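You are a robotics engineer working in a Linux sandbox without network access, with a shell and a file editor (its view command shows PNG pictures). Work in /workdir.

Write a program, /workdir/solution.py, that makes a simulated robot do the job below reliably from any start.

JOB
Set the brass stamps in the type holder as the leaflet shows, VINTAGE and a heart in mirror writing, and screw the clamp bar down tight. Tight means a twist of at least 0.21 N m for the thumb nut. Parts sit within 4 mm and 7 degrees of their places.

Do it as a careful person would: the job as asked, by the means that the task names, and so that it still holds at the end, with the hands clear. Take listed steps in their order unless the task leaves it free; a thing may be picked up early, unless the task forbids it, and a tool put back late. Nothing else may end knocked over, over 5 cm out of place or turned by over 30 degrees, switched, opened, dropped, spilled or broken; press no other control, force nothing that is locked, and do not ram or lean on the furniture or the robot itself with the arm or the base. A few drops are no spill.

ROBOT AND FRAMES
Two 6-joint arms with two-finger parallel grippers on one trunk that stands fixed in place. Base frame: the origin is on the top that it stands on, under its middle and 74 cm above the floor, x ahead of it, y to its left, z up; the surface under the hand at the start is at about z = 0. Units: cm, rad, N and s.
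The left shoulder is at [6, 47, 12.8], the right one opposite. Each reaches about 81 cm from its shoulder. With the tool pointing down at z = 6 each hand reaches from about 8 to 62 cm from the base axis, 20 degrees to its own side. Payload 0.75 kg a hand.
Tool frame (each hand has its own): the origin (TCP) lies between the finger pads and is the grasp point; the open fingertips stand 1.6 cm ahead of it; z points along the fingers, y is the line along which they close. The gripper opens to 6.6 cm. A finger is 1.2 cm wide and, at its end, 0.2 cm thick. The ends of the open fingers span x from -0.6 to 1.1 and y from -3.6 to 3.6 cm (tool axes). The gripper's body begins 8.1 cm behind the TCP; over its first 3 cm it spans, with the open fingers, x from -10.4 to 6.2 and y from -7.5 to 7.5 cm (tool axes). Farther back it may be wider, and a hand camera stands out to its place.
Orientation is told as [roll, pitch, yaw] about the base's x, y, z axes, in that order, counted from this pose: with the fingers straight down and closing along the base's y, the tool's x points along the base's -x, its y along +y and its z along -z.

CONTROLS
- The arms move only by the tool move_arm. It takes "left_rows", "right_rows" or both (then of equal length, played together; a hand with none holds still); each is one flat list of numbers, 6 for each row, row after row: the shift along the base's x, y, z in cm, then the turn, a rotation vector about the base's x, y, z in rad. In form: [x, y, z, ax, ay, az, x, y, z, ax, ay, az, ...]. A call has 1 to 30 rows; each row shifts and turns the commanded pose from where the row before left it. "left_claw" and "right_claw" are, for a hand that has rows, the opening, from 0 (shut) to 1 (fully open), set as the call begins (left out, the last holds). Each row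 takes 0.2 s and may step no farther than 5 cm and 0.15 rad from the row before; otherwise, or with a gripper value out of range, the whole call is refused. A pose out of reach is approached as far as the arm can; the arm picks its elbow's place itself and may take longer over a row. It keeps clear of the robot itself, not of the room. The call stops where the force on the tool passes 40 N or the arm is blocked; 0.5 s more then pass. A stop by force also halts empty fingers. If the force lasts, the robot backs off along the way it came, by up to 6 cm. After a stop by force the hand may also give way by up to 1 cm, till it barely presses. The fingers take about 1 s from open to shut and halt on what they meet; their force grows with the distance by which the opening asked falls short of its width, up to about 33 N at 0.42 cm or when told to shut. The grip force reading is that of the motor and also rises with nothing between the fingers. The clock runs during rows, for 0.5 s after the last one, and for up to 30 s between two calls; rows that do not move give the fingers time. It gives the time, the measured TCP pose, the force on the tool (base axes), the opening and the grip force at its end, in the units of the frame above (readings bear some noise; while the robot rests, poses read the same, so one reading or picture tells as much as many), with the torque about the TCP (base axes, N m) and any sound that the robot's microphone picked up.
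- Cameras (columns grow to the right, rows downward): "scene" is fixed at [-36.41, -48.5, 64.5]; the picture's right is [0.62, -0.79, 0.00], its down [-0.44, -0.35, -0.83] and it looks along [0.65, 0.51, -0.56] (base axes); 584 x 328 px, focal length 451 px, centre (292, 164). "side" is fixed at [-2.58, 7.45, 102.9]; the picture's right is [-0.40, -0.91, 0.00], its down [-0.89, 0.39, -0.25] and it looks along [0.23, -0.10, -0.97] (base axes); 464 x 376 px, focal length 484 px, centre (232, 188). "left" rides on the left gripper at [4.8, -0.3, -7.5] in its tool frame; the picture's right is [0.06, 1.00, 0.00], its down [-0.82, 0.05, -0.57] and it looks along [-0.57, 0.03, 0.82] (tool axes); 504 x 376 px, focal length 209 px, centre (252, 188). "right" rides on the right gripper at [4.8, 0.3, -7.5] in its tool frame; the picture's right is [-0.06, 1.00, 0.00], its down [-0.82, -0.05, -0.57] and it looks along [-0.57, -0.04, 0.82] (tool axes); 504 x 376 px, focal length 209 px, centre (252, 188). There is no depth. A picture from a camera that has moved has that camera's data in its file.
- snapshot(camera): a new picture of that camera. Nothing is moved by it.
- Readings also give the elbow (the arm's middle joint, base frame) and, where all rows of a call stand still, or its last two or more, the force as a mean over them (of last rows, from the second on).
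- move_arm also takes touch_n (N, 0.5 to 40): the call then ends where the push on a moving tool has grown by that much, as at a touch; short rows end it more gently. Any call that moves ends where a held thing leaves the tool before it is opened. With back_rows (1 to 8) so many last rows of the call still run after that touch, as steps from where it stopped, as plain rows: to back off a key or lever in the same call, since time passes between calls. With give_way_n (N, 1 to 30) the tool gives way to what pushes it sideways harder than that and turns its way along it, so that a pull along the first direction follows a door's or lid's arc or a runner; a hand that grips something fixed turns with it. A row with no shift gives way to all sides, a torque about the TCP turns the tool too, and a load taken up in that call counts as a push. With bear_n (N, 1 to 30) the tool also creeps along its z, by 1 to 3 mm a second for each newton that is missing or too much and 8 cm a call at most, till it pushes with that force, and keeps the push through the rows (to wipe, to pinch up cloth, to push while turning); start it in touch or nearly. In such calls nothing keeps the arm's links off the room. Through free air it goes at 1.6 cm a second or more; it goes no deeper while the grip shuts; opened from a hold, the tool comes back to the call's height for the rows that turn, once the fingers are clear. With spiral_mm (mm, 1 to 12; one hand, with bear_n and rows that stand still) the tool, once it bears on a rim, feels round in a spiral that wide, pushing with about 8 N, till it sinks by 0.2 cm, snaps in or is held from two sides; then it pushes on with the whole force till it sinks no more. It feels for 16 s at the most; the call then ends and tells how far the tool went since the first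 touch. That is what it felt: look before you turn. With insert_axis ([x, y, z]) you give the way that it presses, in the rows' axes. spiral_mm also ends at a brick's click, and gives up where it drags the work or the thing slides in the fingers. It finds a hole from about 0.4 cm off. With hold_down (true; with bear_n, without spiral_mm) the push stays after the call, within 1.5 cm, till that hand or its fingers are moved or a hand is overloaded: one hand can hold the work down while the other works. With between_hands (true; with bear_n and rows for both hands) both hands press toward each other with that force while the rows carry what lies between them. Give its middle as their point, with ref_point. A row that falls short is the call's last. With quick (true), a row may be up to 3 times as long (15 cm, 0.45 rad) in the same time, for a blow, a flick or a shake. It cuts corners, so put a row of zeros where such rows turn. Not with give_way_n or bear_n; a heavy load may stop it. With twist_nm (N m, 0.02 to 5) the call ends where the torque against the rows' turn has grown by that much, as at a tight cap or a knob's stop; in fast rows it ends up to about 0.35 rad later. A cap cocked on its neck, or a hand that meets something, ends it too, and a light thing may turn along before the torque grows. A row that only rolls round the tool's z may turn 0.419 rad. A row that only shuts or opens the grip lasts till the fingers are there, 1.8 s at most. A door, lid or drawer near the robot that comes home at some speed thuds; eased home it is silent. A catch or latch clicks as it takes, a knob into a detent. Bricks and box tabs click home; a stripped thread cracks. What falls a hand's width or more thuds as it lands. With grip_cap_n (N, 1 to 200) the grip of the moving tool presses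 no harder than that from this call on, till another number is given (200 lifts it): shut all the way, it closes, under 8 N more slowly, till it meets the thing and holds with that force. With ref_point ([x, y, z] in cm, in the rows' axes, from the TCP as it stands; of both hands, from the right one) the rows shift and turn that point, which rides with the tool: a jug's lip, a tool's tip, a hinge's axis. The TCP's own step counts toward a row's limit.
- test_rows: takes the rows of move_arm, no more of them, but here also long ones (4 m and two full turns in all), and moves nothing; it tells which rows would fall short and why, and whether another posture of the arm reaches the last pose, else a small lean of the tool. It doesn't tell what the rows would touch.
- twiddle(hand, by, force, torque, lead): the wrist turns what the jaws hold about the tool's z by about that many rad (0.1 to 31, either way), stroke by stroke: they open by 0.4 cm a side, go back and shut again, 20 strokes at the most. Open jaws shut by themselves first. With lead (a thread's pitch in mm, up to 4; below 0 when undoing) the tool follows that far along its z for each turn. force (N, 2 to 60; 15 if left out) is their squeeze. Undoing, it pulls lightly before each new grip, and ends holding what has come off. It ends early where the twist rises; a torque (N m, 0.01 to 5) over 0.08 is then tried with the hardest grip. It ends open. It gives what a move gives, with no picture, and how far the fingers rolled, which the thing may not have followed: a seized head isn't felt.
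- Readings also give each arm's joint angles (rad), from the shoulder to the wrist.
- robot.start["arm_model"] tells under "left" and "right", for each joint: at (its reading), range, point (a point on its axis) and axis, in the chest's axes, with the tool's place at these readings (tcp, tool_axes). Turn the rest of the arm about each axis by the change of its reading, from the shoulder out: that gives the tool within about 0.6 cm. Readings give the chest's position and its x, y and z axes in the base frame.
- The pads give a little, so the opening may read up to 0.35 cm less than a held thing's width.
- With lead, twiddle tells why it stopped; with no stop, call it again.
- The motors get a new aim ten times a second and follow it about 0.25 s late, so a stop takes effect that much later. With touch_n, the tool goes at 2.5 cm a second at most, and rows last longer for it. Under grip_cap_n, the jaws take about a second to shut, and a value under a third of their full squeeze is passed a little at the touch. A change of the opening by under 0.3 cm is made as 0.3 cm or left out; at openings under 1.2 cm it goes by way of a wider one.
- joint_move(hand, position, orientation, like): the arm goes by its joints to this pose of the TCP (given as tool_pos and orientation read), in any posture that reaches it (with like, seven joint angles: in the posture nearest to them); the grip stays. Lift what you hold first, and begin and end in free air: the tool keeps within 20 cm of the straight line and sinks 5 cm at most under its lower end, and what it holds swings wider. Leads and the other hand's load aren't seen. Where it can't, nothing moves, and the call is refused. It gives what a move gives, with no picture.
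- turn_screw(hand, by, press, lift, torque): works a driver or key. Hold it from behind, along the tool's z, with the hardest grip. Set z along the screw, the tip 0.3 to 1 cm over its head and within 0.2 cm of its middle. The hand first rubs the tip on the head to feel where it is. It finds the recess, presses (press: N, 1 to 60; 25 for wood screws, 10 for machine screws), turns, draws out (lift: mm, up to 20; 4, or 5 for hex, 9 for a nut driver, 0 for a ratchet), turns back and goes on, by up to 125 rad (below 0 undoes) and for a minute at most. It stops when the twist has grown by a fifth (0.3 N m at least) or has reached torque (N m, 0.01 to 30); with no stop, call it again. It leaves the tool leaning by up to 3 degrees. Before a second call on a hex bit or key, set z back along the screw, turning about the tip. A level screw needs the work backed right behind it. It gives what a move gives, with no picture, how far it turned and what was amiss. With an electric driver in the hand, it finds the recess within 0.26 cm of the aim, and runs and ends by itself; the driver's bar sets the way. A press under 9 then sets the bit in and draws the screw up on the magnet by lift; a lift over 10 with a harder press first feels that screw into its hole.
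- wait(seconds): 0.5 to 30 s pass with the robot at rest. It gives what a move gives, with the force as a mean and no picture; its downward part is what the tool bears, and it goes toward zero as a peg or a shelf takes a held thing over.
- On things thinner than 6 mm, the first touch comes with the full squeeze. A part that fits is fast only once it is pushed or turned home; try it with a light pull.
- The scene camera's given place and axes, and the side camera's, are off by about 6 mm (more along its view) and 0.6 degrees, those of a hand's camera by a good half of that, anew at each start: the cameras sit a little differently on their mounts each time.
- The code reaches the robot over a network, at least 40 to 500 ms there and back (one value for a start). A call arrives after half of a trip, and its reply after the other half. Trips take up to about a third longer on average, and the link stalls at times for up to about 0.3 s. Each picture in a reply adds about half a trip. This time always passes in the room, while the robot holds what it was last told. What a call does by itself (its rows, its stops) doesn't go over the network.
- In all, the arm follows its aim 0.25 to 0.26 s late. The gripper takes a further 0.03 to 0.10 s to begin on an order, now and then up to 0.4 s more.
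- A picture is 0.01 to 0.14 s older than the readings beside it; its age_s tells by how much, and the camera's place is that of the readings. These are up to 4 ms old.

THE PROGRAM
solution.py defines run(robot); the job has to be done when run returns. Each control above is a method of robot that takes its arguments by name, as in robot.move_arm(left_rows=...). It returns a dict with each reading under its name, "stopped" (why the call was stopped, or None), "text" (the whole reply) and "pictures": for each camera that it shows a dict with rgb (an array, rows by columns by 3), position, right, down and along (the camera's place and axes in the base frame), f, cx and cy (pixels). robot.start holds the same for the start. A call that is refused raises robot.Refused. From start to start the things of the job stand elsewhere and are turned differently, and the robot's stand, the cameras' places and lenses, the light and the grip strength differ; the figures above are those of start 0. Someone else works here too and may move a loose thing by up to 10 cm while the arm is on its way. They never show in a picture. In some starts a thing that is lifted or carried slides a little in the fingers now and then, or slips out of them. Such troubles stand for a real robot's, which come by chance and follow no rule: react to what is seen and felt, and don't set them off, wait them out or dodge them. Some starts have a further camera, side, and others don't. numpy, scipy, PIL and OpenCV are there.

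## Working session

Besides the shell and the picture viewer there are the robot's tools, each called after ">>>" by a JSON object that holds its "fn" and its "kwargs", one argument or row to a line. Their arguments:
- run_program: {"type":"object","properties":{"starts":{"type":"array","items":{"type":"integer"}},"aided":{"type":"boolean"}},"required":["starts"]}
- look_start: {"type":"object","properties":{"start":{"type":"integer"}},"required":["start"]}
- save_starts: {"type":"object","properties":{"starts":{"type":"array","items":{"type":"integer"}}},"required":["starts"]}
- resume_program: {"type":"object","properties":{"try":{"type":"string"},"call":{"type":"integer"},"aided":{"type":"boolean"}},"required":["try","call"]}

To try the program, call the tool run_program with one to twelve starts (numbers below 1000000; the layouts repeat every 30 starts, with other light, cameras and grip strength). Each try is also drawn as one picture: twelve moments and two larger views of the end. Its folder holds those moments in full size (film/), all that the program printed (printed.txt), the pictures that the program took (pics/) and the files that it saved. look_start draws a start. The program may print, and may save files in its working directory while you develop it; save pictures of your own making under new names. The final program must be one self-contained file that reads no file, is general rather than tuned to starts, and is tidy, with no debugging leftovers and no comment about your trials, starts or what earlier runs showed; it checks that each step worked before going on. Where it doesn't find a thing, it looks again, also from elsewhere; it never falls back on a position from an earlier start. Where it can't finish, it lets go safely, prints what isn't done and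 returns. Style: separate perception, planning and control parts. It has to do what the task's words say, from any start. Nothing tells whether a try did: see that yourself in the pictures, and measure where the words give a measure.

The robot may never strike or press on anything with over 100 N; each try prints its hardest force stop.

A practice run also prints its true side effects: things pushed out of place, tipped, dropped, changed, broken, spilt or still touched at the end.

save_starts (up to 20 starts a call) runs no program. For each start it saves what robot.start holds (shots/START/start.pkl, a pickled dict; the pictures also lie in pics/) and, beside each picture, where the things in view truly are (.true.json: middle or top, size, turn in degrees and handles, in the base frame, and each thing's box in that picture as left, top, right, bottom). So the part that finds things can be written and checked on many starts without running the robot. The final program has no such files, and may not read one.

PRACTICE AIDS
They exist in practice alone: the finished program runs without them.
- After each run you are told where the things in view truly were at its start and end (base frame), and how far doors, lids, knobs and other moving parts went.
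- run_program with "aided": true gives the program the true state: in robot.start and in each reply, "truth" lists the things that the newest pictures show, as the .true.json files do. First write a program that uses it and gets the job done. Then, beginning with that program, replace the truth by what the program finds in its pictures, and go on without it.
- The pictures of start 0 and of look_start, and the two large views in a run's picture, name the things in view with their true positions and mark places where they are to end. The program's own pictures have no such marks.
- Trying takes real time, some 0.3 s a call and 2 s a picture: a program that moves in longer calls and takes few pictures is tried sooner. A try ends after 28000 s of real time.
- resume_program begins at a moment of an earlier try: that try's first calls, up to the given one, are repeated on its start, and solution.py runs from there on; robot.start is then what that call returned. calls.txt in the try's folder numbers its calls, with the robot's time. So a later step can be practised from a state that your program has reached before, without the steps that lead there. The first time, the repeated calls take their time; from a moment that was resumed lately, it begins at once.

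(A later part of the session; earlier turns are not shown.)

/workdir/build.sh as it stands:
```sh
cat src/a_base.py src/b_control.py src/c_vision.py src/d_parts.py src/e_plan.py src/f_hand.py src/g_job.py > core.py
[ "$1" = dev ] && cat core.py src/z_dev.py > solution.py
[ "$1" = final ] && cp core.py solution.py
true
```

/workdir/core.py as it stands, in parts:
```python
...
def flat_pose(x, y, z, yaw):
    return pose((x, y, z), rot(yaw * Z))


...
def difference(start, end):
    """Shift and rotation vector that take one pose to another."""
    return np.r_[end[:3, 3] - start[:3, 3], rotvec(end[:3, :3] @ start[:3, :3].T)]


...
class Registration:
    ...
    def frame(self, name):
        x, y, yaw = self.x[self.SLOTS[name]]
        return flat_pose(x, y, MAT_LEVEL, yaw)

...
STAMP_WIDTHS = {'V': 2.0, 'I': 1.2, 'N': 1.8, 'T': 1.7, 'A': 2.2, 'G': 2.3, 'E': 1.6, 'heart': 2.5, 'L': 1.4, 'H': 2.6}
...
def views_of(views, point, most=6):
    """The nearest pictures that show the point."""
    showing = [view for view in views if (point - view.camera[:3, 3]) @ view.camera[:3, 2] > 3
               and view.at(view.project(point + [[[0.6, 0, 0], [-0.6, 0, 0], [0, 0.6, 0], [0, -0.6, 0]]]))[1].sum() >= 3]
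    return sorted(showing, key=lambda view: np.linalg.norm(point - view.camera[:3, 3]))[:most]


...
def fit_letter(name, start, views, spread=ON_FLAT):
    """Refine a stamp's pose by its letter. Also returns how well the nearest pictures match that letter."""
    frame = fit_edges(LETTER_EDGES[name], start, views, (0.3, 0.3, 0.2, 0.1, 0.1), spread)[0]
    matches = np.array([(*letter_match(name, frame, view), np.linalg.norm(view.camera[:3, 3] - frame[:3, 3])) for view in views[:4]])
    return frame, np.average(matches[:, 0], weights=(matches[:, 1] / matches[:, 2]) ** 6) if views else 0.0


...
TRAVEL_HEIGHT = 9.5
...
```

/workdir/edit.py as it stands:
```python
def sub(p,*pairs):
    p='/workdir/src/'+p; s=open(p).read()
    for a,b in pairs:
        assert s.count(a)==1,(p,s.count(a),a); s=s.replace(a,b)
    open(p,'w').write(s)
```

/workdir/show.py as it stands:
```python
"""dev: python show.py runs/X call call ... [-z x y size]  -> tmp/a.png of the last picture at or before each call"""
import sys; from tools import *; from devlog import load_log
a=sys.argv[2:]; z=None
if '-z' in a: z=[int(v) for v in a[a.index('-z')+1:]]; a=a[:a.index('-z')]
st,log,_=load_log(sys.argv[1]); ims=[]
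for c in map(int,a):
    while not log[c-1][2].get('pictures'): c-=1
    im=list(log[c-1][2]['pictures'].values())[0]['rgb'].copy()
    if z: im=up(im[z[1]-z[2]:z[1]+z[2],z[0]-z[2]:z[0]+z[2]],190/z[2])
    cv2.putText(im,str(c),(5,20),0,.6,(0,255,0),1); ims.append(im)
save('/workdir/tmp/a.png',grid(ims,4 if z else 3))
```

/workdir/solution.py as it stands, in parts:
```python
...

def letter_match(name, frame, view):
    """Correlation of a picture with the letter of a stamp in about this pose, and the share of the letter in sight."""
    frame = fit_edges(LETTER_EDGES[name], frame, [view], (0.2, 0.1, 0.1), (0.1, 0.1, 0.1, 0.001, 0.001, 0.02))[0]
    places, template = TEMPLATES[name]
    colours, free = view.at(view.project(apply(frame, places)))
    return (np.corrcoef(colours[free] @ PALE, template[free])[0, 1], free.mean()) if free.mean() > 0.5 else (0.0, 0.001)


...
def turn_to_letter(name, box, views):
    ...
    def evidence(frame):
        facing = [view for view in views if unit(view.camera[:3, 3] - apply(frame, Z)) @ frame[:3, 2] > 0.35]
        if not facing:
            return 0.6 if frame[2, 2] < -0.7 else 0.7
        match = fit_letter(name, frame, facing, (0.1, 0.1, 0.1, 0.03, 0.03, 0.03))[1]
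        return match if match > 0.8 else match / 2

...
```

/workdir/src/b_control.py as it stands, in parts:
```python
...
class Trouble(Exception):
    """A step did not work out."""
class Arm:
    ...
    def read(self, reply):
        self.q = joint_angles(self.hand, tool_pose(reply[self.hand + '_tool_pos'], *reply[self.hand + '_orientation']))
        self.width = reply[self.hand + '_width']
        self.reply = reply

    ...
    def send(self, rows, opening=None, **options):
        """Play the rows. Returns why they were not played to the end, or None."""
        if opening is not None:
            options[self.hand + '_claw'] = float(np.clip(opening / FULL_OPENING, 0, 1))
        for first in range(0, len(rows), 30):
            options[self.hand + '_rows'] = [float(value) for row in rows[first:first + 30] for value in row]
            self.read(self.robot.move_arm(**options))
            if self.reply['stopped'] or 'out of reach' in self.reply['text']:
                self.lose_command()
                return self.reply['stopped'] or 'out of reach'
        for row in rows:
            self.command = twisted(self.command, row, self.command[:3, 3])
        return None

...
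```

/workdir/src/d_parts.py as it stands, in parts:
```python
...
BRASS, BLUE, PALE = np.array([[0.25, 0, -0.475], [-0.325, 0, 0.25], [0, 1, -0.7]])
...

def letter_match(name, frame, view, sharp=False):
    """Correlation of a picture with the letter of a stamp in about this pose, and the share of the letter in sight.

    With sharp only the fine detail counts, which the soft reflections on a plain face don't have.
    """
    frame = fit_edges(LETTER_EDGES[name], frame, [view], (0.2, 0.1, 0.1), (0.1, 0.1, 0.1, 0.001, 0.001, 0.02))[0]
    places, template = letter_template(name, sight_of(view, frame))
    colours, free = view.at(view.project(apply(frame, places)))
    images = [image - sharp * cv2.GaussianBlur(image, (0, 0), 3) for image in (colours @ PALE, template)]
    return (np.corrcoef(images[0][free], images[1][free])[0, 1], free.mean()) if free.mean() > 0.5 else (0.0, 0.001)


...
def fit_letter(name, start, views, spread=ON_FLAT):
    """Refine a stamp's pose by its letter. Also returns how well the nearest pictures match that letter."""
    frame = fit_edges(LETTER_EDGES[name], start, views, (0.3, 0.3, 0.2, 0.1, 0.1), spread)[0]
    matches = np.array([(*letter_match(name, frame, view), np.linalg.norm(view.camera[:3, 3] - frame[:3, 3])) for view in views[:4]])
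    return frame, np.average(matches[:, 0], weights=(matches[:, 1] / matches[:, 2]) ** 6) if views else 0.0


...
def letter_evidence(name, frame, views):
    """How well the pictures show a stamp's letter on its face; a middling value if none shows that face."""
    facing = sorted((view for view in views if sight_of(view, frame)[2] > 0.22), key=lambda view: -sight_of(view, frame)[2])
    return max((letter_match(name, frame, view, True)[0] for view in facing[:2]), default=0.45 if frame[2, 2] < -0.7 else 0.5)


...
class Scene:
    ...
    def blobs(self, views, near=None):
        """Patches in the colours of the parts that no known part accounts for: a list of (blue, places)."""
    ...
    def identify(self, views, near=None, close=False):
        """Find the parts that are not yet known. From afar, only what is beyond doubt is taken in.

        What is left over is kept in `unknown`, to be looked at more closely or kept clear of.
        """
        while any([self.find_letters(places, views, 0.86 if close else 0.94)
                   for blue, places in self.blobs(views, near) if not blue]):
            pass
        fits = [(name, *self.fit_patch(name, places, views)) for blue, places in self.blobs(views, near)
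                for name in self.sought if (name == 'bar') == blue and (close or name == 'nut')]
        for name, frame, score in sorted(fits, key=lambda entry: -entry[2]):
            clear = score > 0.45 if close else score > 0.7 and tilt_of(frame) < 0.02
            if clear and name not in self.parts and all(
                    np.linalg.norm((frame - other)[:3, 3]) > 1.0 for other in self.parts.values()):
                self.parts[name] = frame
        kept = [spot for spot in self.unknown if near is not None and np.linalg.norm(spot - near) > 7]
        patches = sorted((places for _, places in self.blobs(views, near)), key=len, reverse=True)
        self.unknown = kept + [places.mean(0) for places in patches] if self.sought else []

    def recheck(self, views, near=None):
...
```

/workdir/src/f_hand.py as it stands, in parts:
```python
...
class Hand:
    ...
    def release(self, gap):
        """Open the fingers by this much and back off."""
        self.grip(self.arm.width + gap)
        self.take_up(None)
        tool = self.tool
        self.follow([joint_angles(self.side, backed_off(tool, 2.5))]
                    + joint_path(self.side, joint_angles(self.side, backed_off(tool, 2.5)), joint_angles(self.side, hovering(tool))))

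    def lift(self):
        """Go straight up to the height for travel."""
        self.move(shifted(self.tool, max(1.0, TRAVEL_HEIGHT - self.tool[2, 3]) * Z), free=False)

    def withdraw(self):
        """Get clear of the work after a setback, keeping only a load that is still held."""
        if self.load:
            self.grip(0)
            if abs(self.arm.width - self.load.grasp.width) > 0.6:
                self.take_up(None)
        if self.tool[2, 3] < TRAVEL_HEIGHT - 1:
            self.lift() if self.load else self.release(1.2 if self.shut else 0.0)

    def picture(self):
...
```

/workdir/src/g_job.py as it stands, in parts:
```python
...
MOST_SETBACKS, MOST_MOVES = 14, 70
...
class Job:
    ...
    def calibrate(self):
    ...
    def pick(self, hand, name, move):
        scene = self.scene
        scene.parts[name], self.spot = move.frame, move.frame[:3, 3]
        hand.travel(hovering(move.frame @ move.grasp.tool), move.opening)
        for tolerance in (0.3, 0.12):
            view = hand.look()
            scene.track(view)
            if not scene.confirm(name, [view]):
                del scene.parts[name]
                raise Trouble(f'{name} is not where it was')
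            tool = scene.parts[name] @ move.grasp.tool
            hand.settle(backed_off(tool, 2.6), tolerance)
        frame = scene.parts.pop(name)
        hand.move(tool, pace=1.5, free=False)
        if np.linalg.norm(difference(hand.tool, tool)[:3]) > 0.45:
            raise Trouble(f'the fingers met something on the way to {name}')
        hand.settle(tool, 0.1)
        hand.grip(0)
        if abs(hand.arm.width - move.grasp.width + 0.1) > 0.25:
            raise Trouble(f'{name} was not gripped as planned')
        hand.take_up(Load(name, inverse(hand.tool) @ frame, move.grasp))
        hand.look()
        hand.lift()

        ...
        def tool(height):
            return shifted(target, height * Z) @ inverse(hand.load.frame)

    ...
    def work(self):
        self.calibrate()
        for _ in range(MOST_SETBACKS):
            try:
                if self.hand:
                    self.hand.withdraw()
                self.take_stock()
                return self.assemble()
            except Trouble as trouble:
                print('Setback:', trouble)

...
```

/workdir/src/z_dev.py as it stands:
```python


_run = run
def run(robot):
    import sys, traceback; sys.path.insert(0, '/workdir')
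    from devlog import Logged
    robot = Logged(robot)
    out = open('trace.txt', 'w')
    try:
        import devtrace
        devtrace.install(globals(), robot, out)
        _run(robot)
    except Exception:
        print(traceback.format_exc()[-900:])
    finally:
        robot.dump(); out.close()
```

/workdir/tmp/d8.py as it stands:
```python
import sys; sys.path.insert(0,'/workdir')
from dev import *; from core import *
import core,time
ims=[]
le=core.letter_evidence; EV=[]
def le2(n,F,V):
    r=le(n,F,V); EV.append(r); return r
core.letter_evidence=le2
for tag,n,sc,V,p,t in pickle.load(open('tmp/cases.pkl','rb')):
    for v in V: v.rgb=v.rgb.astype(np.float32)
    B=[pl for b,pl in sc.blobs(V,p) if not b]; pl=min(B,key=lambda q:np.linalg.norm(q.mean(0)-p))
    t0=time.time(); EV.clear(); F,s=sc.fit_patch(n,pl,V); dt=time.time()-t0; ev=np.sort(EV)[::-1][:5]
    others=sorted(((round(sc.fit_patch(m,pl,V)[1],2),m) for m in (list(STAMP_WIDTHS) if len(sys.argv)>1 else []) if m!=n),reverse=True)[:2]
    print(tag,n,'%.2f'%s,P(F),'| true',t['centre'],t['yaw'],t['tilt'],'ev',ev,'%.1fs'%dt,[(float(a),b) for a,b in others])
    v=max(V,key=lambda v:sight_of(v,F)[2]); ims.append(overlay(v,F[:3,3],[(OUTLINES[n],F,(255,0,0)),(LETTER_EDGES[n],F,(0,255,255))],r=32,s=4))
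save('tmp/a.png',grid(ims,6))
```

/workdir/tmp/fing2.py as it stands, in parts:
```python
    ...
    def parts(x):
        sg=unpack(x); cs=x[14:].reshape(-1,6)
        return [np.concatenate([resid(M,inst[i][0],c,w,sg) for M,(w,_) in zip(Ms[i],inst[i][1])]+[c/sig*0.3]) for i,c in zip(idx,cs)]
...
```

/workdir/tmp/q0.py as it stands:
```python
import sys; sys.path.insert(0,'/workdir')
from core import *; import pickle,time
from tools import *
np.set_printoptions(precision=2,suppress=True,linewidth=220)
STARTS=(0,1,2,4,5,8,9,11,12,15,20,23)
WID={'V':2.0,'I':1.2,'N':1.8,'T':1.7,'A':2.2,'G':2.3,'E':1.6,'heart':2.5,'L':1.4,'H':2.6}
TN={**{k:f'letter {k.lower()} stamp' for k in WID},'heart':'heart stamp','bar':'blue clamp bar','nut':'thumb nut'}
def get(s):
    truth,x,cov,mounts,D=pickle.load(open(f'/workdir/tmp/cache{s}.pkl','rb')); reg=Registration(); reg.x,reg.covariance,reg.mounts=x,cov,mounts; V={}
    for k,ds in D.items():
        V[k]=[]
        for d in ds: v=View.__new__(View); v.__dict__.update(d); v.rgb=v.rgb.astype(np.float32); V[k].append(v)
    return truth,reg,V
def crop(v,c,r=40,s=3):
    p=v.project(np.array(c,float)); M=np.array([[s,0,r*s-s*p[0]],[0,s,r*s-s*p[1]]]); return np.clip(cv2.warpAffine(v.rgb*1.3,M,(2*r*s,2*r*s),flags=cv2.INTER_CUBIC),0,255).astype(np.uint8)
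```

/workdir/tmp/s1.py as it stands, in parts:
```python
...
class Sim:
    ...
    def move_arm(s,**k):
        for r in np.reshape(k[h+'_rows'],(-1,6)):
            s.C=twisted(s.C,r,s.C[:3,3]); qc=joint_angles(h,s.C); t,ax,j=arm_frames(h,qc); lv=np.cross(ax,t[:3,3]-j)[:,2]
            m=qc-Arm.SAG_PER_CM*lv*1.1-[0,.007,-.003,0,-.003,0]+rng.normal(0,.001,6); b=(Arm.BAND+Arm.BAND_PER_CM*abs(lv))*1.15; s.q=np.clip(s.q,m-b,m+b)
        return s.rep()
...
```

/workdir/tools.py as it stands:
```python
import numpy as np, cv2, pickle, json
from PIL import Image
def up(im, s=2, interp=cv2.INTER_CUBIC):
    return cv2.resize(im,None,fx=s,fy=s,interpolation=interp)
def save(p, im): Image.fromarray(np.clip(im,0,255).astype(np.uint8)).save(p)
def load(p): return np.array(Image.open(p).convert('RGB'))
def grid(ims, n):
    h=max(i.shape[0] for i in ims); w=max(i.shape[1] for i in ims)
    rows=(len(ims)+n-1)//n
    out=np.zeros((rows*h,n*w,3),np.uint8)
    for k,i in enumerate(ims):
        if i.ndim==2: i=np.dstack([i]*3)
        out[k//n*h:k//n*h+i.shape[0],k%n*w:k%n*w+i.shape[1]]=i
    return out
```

```bash
cd /workdir && python - <<'EOF'
from edit import sub
sub('d_parts.py',
('''def letter_match(name, frame, view, sharp=False):
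    """Correlation of a picture with the letter of a stamp in about this pose, and the share of the letter in sight.

    With sharp only the fine detail counts, which the soft reflections on a plain face don't have.
    """
''','''def letter_match(name, frame, view):
    """For a stamp in about this pose: its letter's correlation with a picture, its contrast, and the share in sight."""
'''),
('''    images = [image - sharp * cv2.GaussianBlur(image, (0, 0), 3) for image in (colours @ PALE, template)]
    return (np.corrcoef(images[0][free], images[1][free])[0, 1], free.mean()) if free.mean() > 0.5 else (0.0, 0.001)
''','''    raised, sunk = colours[free & (template > 0.8), 1], colours[free & (template < 0.3), 1]
    if free.mean() <= 0.5 or not (len(raised) and len(sunk)):
        return 0.0, 0.0, 0.001
    light, dark = np.median(raised), np.percentile(sunk, 40)
    return np.corrcoef(colours[free] @ PALE, template[free])[0, 1], max(light - dark, 0) / (light + dark + 1), free.mean()
'''),
("weights=(matches[:, 1] / matches[:, 2]) ** 6)","weights=(matches[:, 2] / matches[:, 3]) ** 6)"),
('''    """How well the pictures show a stamp's letter on its face; a middling value if none shows that face."""
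''','''    """From 0 to 1, how surely the pictures show a stamp's letter on its face; about a half if none shows that face."""
'''),
("    return max((letter_match(name, frame, view, True)[0] for view in facing[:2]), default=0.45 if frame[2, 2] < -0.7 else 0.5)",
"""    if not facing:
        return 0.45 if frame[2, 2] < -0.7 else 0.5
    return np.interp(max(np.prod(letter_match(name, frame, view)[:2]) for view in facing[:2]), (0.15, 0.4), (0, 1))"""),
("clear = score > 0.45 if close","clear = score > 0.35 if close"),
('''        kept = [spot for spot in self.unknown if near is not None and np.linalg.norm(spot - near) > 7]
        patches = sorted((places for _, places in self.blobs(views, near)), key=len, reverse=True)
        self.unknown = kept + [places.mean(0) for places in patches] if self.sought else []
''','''        spots = [places.mean(0) for _, places in sorted(self.blobs(views, near), key=lambda blob: -len(blob[1]))]
        if near is not None:
            covered = [near] + spots + [frame[:3, 3] for frame in self.parts.values()]
            spots += [spot for spot in self.unknown if np.linalg.norm((covered - spot)[:, :2], axis=1).min() > 2]
        self.unknown = spots if self.sought else []
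'''))
EOF
sh build.sh; python tmp/d8.py | grep 014; grep -v "in hand" runs/014_start30/trace.txt | sed -n 1,48p | cut -c1-170
```

```text
014_35_87 N 1.11 [ 46.46 -29.71   1.14] yaw 88 tilt 90 | true [46.0, -30.0, 1.1] -93.0 90 ev [1.  1.  0.5 0.5 0.5] 0.3s []
014_35_219 N 0.77 [ 24.93 -10.32   2.36] yaw -1 tilt 180 | true [24.6, -10.4, 2.3] 179.0 180 ev [0.45 0.45 0.45 0.45 0.  ] 0.3s []
014_35_245 N 1.11 [26.05 -5.82  2.25] yaw 117 tilt 90 | true [25.7, -6.0, 2.2] -63.0 90 ev [1.   1.   0.45 0.45 0.45] 0.3s []
014_35_272 N 0.85 [25.94 -6.22  2.33] yaw -3 tilt 180 | true [25.6, -6.4, 2.3] 177.0 180 ev [0.45 0.45 0.45 0.45 0.  ] 0.3s []
014_35_298 N 0.88 [25.11 11.11  2.23] yaw 57 tilt 90 | true [24.9, 11.0, 2.2] 57.0 90 ev [0.67 0.67 0.45 0.45 0.45] 0.3s []
014_30_418 heart 0.60 [28.46  8.94  2.34] yaw 21 tilt 178 | true [28.9, 8.9, 2.3] 21.0 180 ev [0.5  0.5  0.5  0.5  0.45] 0.3s []
014_30_448 heart 0.45 [28.48  8.95  2.28] yaw 22 tilt 179 | true [28.9, 8.9, 2.3] 21.0 180 ev [0.5  0.5  0.45 0.45 0.45] 0.3s []
  18 survey
  67 survey done: holder [20.72  5.53  1.12] yaw -90 tilt 0 sought ['T', 'G', 'bar', 'nut'] unknown [[36.0, 34.0], [39.0, 27.0], [37.0, -0.0], [35.0, -13.0]]
  77 inspected [35.57 34.42  0.7 ] sought ['T', 'G', 'nut'] unknown [[39.0, 27.0], [37.0, -0.0], [35.0, -13.0]]
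  77       [34.8  34.06  1.02] yaw 177 tilt 38 | bar [-28.58  14.23  -0.1 ] yaw -93 tilt 38 | true [-28.5  14.1] z -0.02 yaw -93 tilt 37
  84       track True {'board': (58, 64), 'holder': (72, 81)} [ 0.14  0.03 -0.  ]
  87 inspected [38.8  27.24  0.91] sought ['T', 'G'] unknown [[37.0, -0.0], [35.0, -13.0]]
  87       [38.67 27.01  1.26] yaw 39 tilt 31 | nut [-21.33  17.92   0.14] yaw 129 tilt 31 | true [-21.4  18. ] z 0.08 yaw -81 tilt 29
  95 inspected [36.51 -0.14  1.66] sought ['T'] unknown [[35.0, -13.0]]
  95       [35.67 -0.41  2.32] yaw -29 tilt 0 | G [ 5.87 14.96  1.2 ] yaw 61 tilt 0 | true [ 5.9 15. ] z 1.18 yaw 62 tilt 0
 106 inspected [ 34.8  -12.99   1.82] sought [] unknown []
 106       [ 34.29 -13.18   2.31] yaw 75 tilt 0 | T [18.71 13.63  1.19] yaw 165 tilt 0 | true [18.7 13.6] z 1.18 yaw 165 tilt 0
 107 PICK V left [29.38 20.53  2.29] yaw -176 tilt 0 lean 0 open 4.0 cost 0.7 -> [30.    4.    2.27] yaw -176 tilt 0
 119    held [ 0.2  -0.    1.23] want [0.27 0.   1.2 ] w 2.11 f 32.2
 124    release [1.51 9.39 1.21] yaw -86 tilt 0 F [0.2, -0.7, 4.3]
 127    check V [1.42 9.41 1.15] yaw -85 tilt 0 | true [1.6 9.4] z 1.18 yaw -86 tilt 0
 129 PICK V right [29.99  3.97  2.27] yaw -175 tilt 0 lean 0 open 4.0 cost 0.8 -> seat
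 139    held [0.24 0.   1.72] want [0.27 0.   1.6 ] w 2.11 f 32.1
 151    lined [-0.01  0.05 -0.01]
 152    lower (-0.45, 0, 0.05) at [-0.42 -0.07  0.15] True F [0.0, -0.4, 0.7]
 153    release [14.05 -0.04  2.65] yaw 0 tilt 0 F [0.5, 6.2, -1.1]
 156    check V [14.19 -0.05  2.53] yaw 1 tilt 0 | true [14.  0.] z 2.58 yaw 0 tilt 0
 156 PICK I right [ 15.27 -21.82   2.3 ] yaw -9 tilt 0 lean 0 open 3.1 cost 0.4 -> seat
 164    held [-0.1   0.    1.59] want [-0.08  0.    1.6 ] w 2.09 f 31.6
 170    lined [ 0.02 -0.    0.01]
 171    lower (-0.45, 0, 0.05) at [-0.41 -0.02  0.06] True F [-0.7, 0.2, 1.2]
 173    release [12.67 -0.07  2.56] yaw 0 tilt 0 F [1.0, 6.7, -0.6]
 176    check I [12.63 -0.04  2.53] yaw -0 tilt 0 | true [12.4  0. ] z 2.58 yaw 0 tilt 0
 176 PICK N right [ 28.35 -28.87   2.31] yaw -39 tilt 0 lean 0 open 4.0 cost 0.0 -> seat
 180       confirm N False [0. 0. 0.] 0.76
 180 !!!! Setback: N is not where it was
 184       track True {'board': (75, 83), 'holder': (135, 172)} [-0.17 -0.04  0.01]
 191 inspected [ 28.35 -28.87   2.31] sought [] unknown []
 191       [ 28.24 -28.81   2.33] yaw -39 tilt 0 | N [34.5   7.59  1.21] yaw 50 tilt 0 | true [34.3  7.6] z 1.18 yaw -129 tilt 0
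 191 PICK N right [ 28.24 -28.81   2.33] yaw -39 tilt 0 lean 0 open 4.0 cost 0.0 -> seat
 195       confirm N False [0. 0. 0.] 0.73
 195 !!!! Setback: N is not where it was
 206 inspected [ 28.24 -28.81   2.33] sought [] unknown []
 206       [ 28.22 -28.81   2.34] yaw -39 tilt 0 | N [34.48  7.59  1.22] yaw 50 tilt 0 | true [34.3  7.6] z 1.18 yaw -129 tilt 0
 206 PICK N right [ 28.22 -28.81   2.34] yaw -39 tilt 0 lean 0 open 4.0 cost 0.0 -> seat
 210       confirm N False [0. 0. 0.] 0.76
 210 !!!! Setback: N is not where it was
 221 inspected [ 28.22 -28.81   2.34] sought [] unknown []
 221       [ 28.23 -28.81   2.34] yaw -39 tilt 0 | N [34.5   7.57  1.22] yaw 50 tilt 0 | true [34.3  7.6] z 1.18 yaw -129 tilt 0
 221 PICK N right [ 28.23 -28.81   2.34] yaw -39 tilt 0 lean 0 open 4.0 cost 0.0 -> seat
 225       confirm N False [0. 0. 0.] 0.77
 225 !!!! Setback: N is not where it was
 236 inspected [ 28.23 -28.81   2.34] sought [] unknown []
 236       [ 28.22 -28.81   2.33] yaw 141 tilt 0 | N [34.48  7.55  1.21] yaw -130 tilt 0 | true [34.3  7.6] z 1.18 yaw -129 tilt 0
```

```bash
cd /workdir
cat > tmp/d10.py <<'EOF'
import sys; sys.path.insert(0,'/workdir/tmp')
from q0 import *
import core
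lt=core.letter_template
for mode in ('flat','swept'):
    core.letter_template=(lambda n,s=Z:lt(n)) if mode=='flat' else lt
    A={'survey':([],[]),'close':([],[])}
    for s in (0,1,2,9,12,20):
        truth,reg,V=get(s)
        for n in STAMP_WIDTHS:
            t=truth[TN[n]]
            if t['tilt']>3: continue
            F=flat_pose(*t['centre'][:2],2.27 if t['centre'][2]>1.7 else 1.15,np.radians(t['yaw']))
            for k,vs in(('survey',V['survey']),('close',V[TN[n]])):
                vs=views_of(vs,F[:3,3])
                if not vs: continue
                for _ in range(2): F2,sc=fit_letter(n,F,vs)
                if sc<.8: continue
                A[k][0].append(sc)
                A[k][1].append(max(fit_letter(m,F2@flat_pose(0,0,0,a),vs)[1] for m in 'VANHITEL' if m!=n and abs(STAMP_WIDTHS[m]-STAMP_WIDTHS[n])<.6 for a in(0,np.pi)))
    for k,(a,b) in A.items(): print(mode,k,len(a),np.percentile(a,[0,10,50]).round(3).tolist(),'false',np.percentile(b,[50,90,100]).round(3).tolist())
EOF
python tmp/d10.py; grep -n -B8 -A6 "met something" runs/014_start38/trace.txt | cut -c1-200
```

```text
flat survey 55 [0.803, 0.892, 0.96] false [0.722, 0.836, 0.899]
flat close 40 [0.934, 0.959, 0.988] false [0.721, 0.879, 0.94]
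swept survey 55 [0.854, 0.911, 0.97] false [0.736, 0.86, 0.905]
swept close 40 [0.925, 0.952, 0.989] false [0.713, 0.878, 0.943]
12- 107 PICK V right [41.73 -3.81  2.28] yaw 170 tilt 0 lean 10 open 4.0 cost 0.7 -> [15.   -4.    1.15] yaw -130 tilt 0
13- 120       in hand True fit [ 0.11 -0.09  2.79] sup 0.99  
14- 121    held [0.28 0.   1.29] want [0.27 0.   1.2 ] w 2.11 f 33.2
15- 123       in hand True fit [ 0.12 -0.09  3.24] sup 1.00  
16- 125       in hand True fit [ 0.12 -0.09  3.16] sup 0.99  
17- 126    release [ 4.78 14.7   0.14] yaw 137 tilt 0 F [-0.2, -0.8, 4.0]
18- 129    check V [ 4.8  14.69  0.03] yaw 136 tilt 0 | true [ 4.87 14.57] z 0.08 yaw 136 tilt 0
19- 131 PICK V left [15.   -4.05  1.15] yaw -130 tilt 0 lean 0 open 4.0 cost 0.0 -> seat
20: 141 !!!! Setback: the fingers met something on the way to V
21- 149       track True {'board': (10, 10), 'holder': (50, 50)} [-0.05  0.14 -0.  ]
22- 152 inspected [15.   -4.05  1.15] sought [] unknown []
23- 152       [15.07 -4.07  1.17] yaw -130 tilt 0 | V [ 4.6  14.55  0.05] yaw 137 tilt 0 | true [ 4.87 14.57] z 0.08 yaw 136 tilt 0
24- 152 PICK V left [15.07 -4.07  1.17] yaw -130 tilt 0 lean 0 open 4.0 cost 0.0 -> seat
25- 161       in hand True fit [0.08 0.1  1.26] sup 0.99  
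26- 162    held [0.25 0.   1.4 ] want [0.27 0.   1.6 ] w 2.11 f 32.9
```

```bash
cd /workdir && cat > tmp/calls.py <<'EOF'
import sys; sys.path.insert(0,'/workdir')
import pickle, numpy as np
np.set_printoptions(precision=2,suppress=True,linewidth=200)
st,log,_=pickle.load(open(sys.argv[1]+'/log.pkl','rb'))
for i in range(int(sys.argv[2]),int(sys.argv[3])+1):
    n,k,e,_=log[i-1]
    if n!='move_arm': print(i,n); continue
    h='left' if 'left_rows' in k else 'right'; R=np.reshape(k[h+'_rows'],(-1,6))
    print(i,h[0],len(R),R.sum(0),'' if h+'_claw' not in k else 'claw %.1f'%(k[h+'_claw']*6.6),'->',np.array(e[h+'_tool_pos']),np.array(e[h+'_orientation']),'F',e[h+'_wrist_force'],'w',e[h+'_width'],e['stopped'] or '')
EOF
python tmp/calls.py runs/014_start38 131 141;python tmp/calls.py runs/014_start38 153 160; python show.py runs/014_start38 134 138
```

```text
131 r 8 [ 1.95 -6.35  1.43 -0.02  0.06 -0.72]  -> [ 25.5  -45.5   19.93] [0.05 0.01 0.01] F [-1.7, 0.3, -1.5] w 3.32 
132 l 30 [-11.98 -49.38  -9.64   0.03  -0.01  -2.22] claw 4.0 -> [14.77 -1.99 10.03] [ 0.06  0.01 -2.13] F [-1.3, 5.3, -1.1] w 3.97 
133 l 2 [-0.75 -2.74 -0.55  0.   -0.   -0.07] claw 4.0 -> [14.14 -4.75  9.31] [ 0.05  0.02 -2.2 ] F [-0.1, 5.9, -0.6] w 3.97 
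134 snapshot
135 l 4 [ 0.31  0.75 -5.23  0.03  0.01  0.01]  -> [14.1  -4.28  4.59] [ 0.04  0.03 -2.2 ] F [0.0, -0.7, 2.1] w 3.97 
136 l 3 [ 0.54 -0.64  0.76 -0.02 -0.    0.01]  -> [14.6  -4.65  4.85] [ 0.05  0.03 -2.19] F [-0.4, 6.4, -0.1] w 3.97 
137 snapshot
138 l 3 [ 0.18 -0.22  1.97 -0.04 -0.01  0.  ]  -> [14.71 -4.76  5.41] [ 0.05  0.02 -2.19] F [-0.2, -1.2, -2.3] w 3.97 
139 l 3 [-0.02  0.57 -2.23  0.05  0.01  0.  ]  -> [14.77 -4.62  5.  ] [ 0.05  0.03 -2.19] F [0.4, -0.9, 1.1] w 3.97 
140 l 3 [ 0.05 -0.49  1.22 -0.03 -0.    0.  ]  -> [14.87 -4.63  5.13] [ 0.05  0.02 -2.18] F [0.1, 1.1, -1.0] w 3.97 
141 l 5 [-0.46  0.7  -4.16  0.04  0.01 -0.02]  -> [14.8  -4.34  2.19] [ 0.04  0.03 -2.19] F [0.3, -0.9, 2.0] w 3.97 
153 l 16 [-2.93  2.48 -0.79 -0.08  0.09  1.65] claw 4.0 -> [14.78 -4.74  9.1 ] [ 0.04  0.03 -2.2 ] F [1.5, -6.9, 1.4] w 3.97 
154 snapshot
155 l 4 [ 0.16 -0.08 -5.64  0.03  0.01 -0.01]  -> [14.87 -4.96  4.95] [ 0.05  0.03 -2.2 ] F [0.6, -1.0, 2.4] w 3.97 
156 snapshot
157 l 3 [-0.17 -0.12  1.48 -0.03 -0.01 -0.  ]  -> [14.68 -4.91  4.96] [ 0.05  0.03 -2.2 ] F [1.0, -7.4, -1.1] w 3.97 
158 l 3 [ 0.48  0.1   0.06 -0.   -0.    0.01]  -> [14.69 -4.78  5.04] [ 0.05  0.02 -2.19] F [1.6, -6.6, -0.8] w 3.97 
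159 l 4 [ 0.03  0.15 -4.11  0.03  0.01 -0.  ]  -> [14.76 -4.9   2.35] [ 0.05  0.02 -2.19] F [0.0, -0.1, 1.1] w 3.97 
160 l 2 [0. 0. 0. 0. 0. 0.] claw 0.0 -> [14.74 -4.78  2.2 ] [ 0.04  0.02 -2.19] F [0.1, -1.1, 2.7] w 2.11 
```

View /workdir/tmp/a.png

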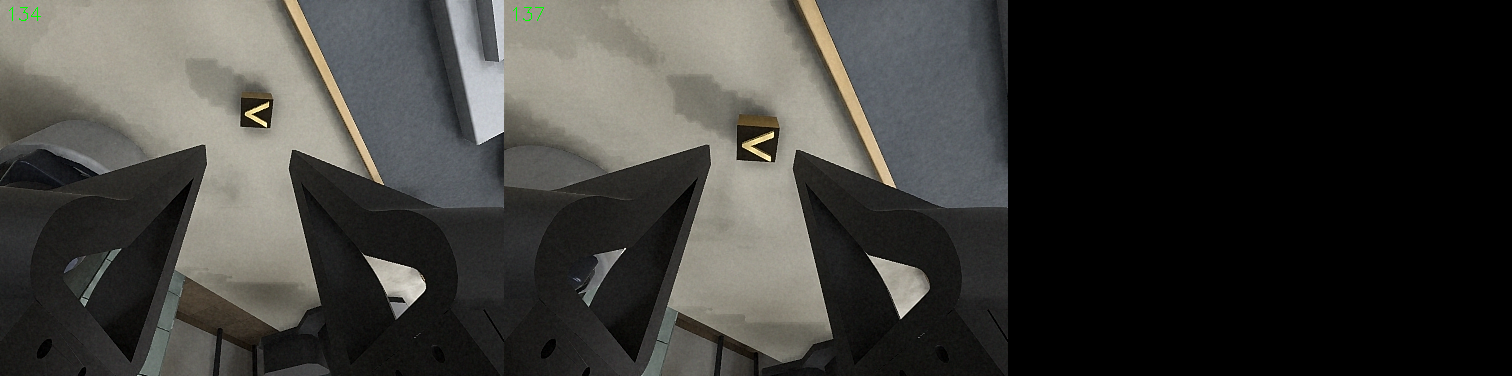

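```bash
cd /workdir && python - <<'EOF'
from edit import sub
sub('g_job.py',
("        if np.linalg.norm(difference(hand.tool, tool)[:3]) > 0.45:\n","        if difference(hand.tool, tool)[:3] @ tool[:3, 2] > 0.5:\n"),
("""        self.calibrate()
        for _ in range(MOST_SETBACKS):
            try:
                if self.hand:
                    self.hand.withdraw()
""","""        for _ in range(MOST_SETBACKS):
            try:
                if self.hand:
                    self.hand.withdraw()
                else:
                    self.calibrate()
"""))
sub('b_control.py',("""            self.read(self.robot.move_arm(**options))
""","""            try:
                self.read(self.robot.move_arm(**options))
            except self.robot.Refused as refusal:
                raise Trouble(f'a move of the {self.hand} arm was refused: {refusal}') from refusal
"""))
sub('f_hand.py',("""        if self.tool[2, 3] < TRAVEL_HEIGHT - 1:
            self.lift() if self.load else self.release(1.2 if self.shut else 0.0)
""","""        if self.tool[2, 3] > TRAVEL_HEIGHT - 1:
            return
        if self.load:
            self.lift()
        else:
            self.release(1.2 if self.shut else 0.0)
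"""))
EOF
sh build.sh dev && python -c "import solution"
```

```text
(no output)
```

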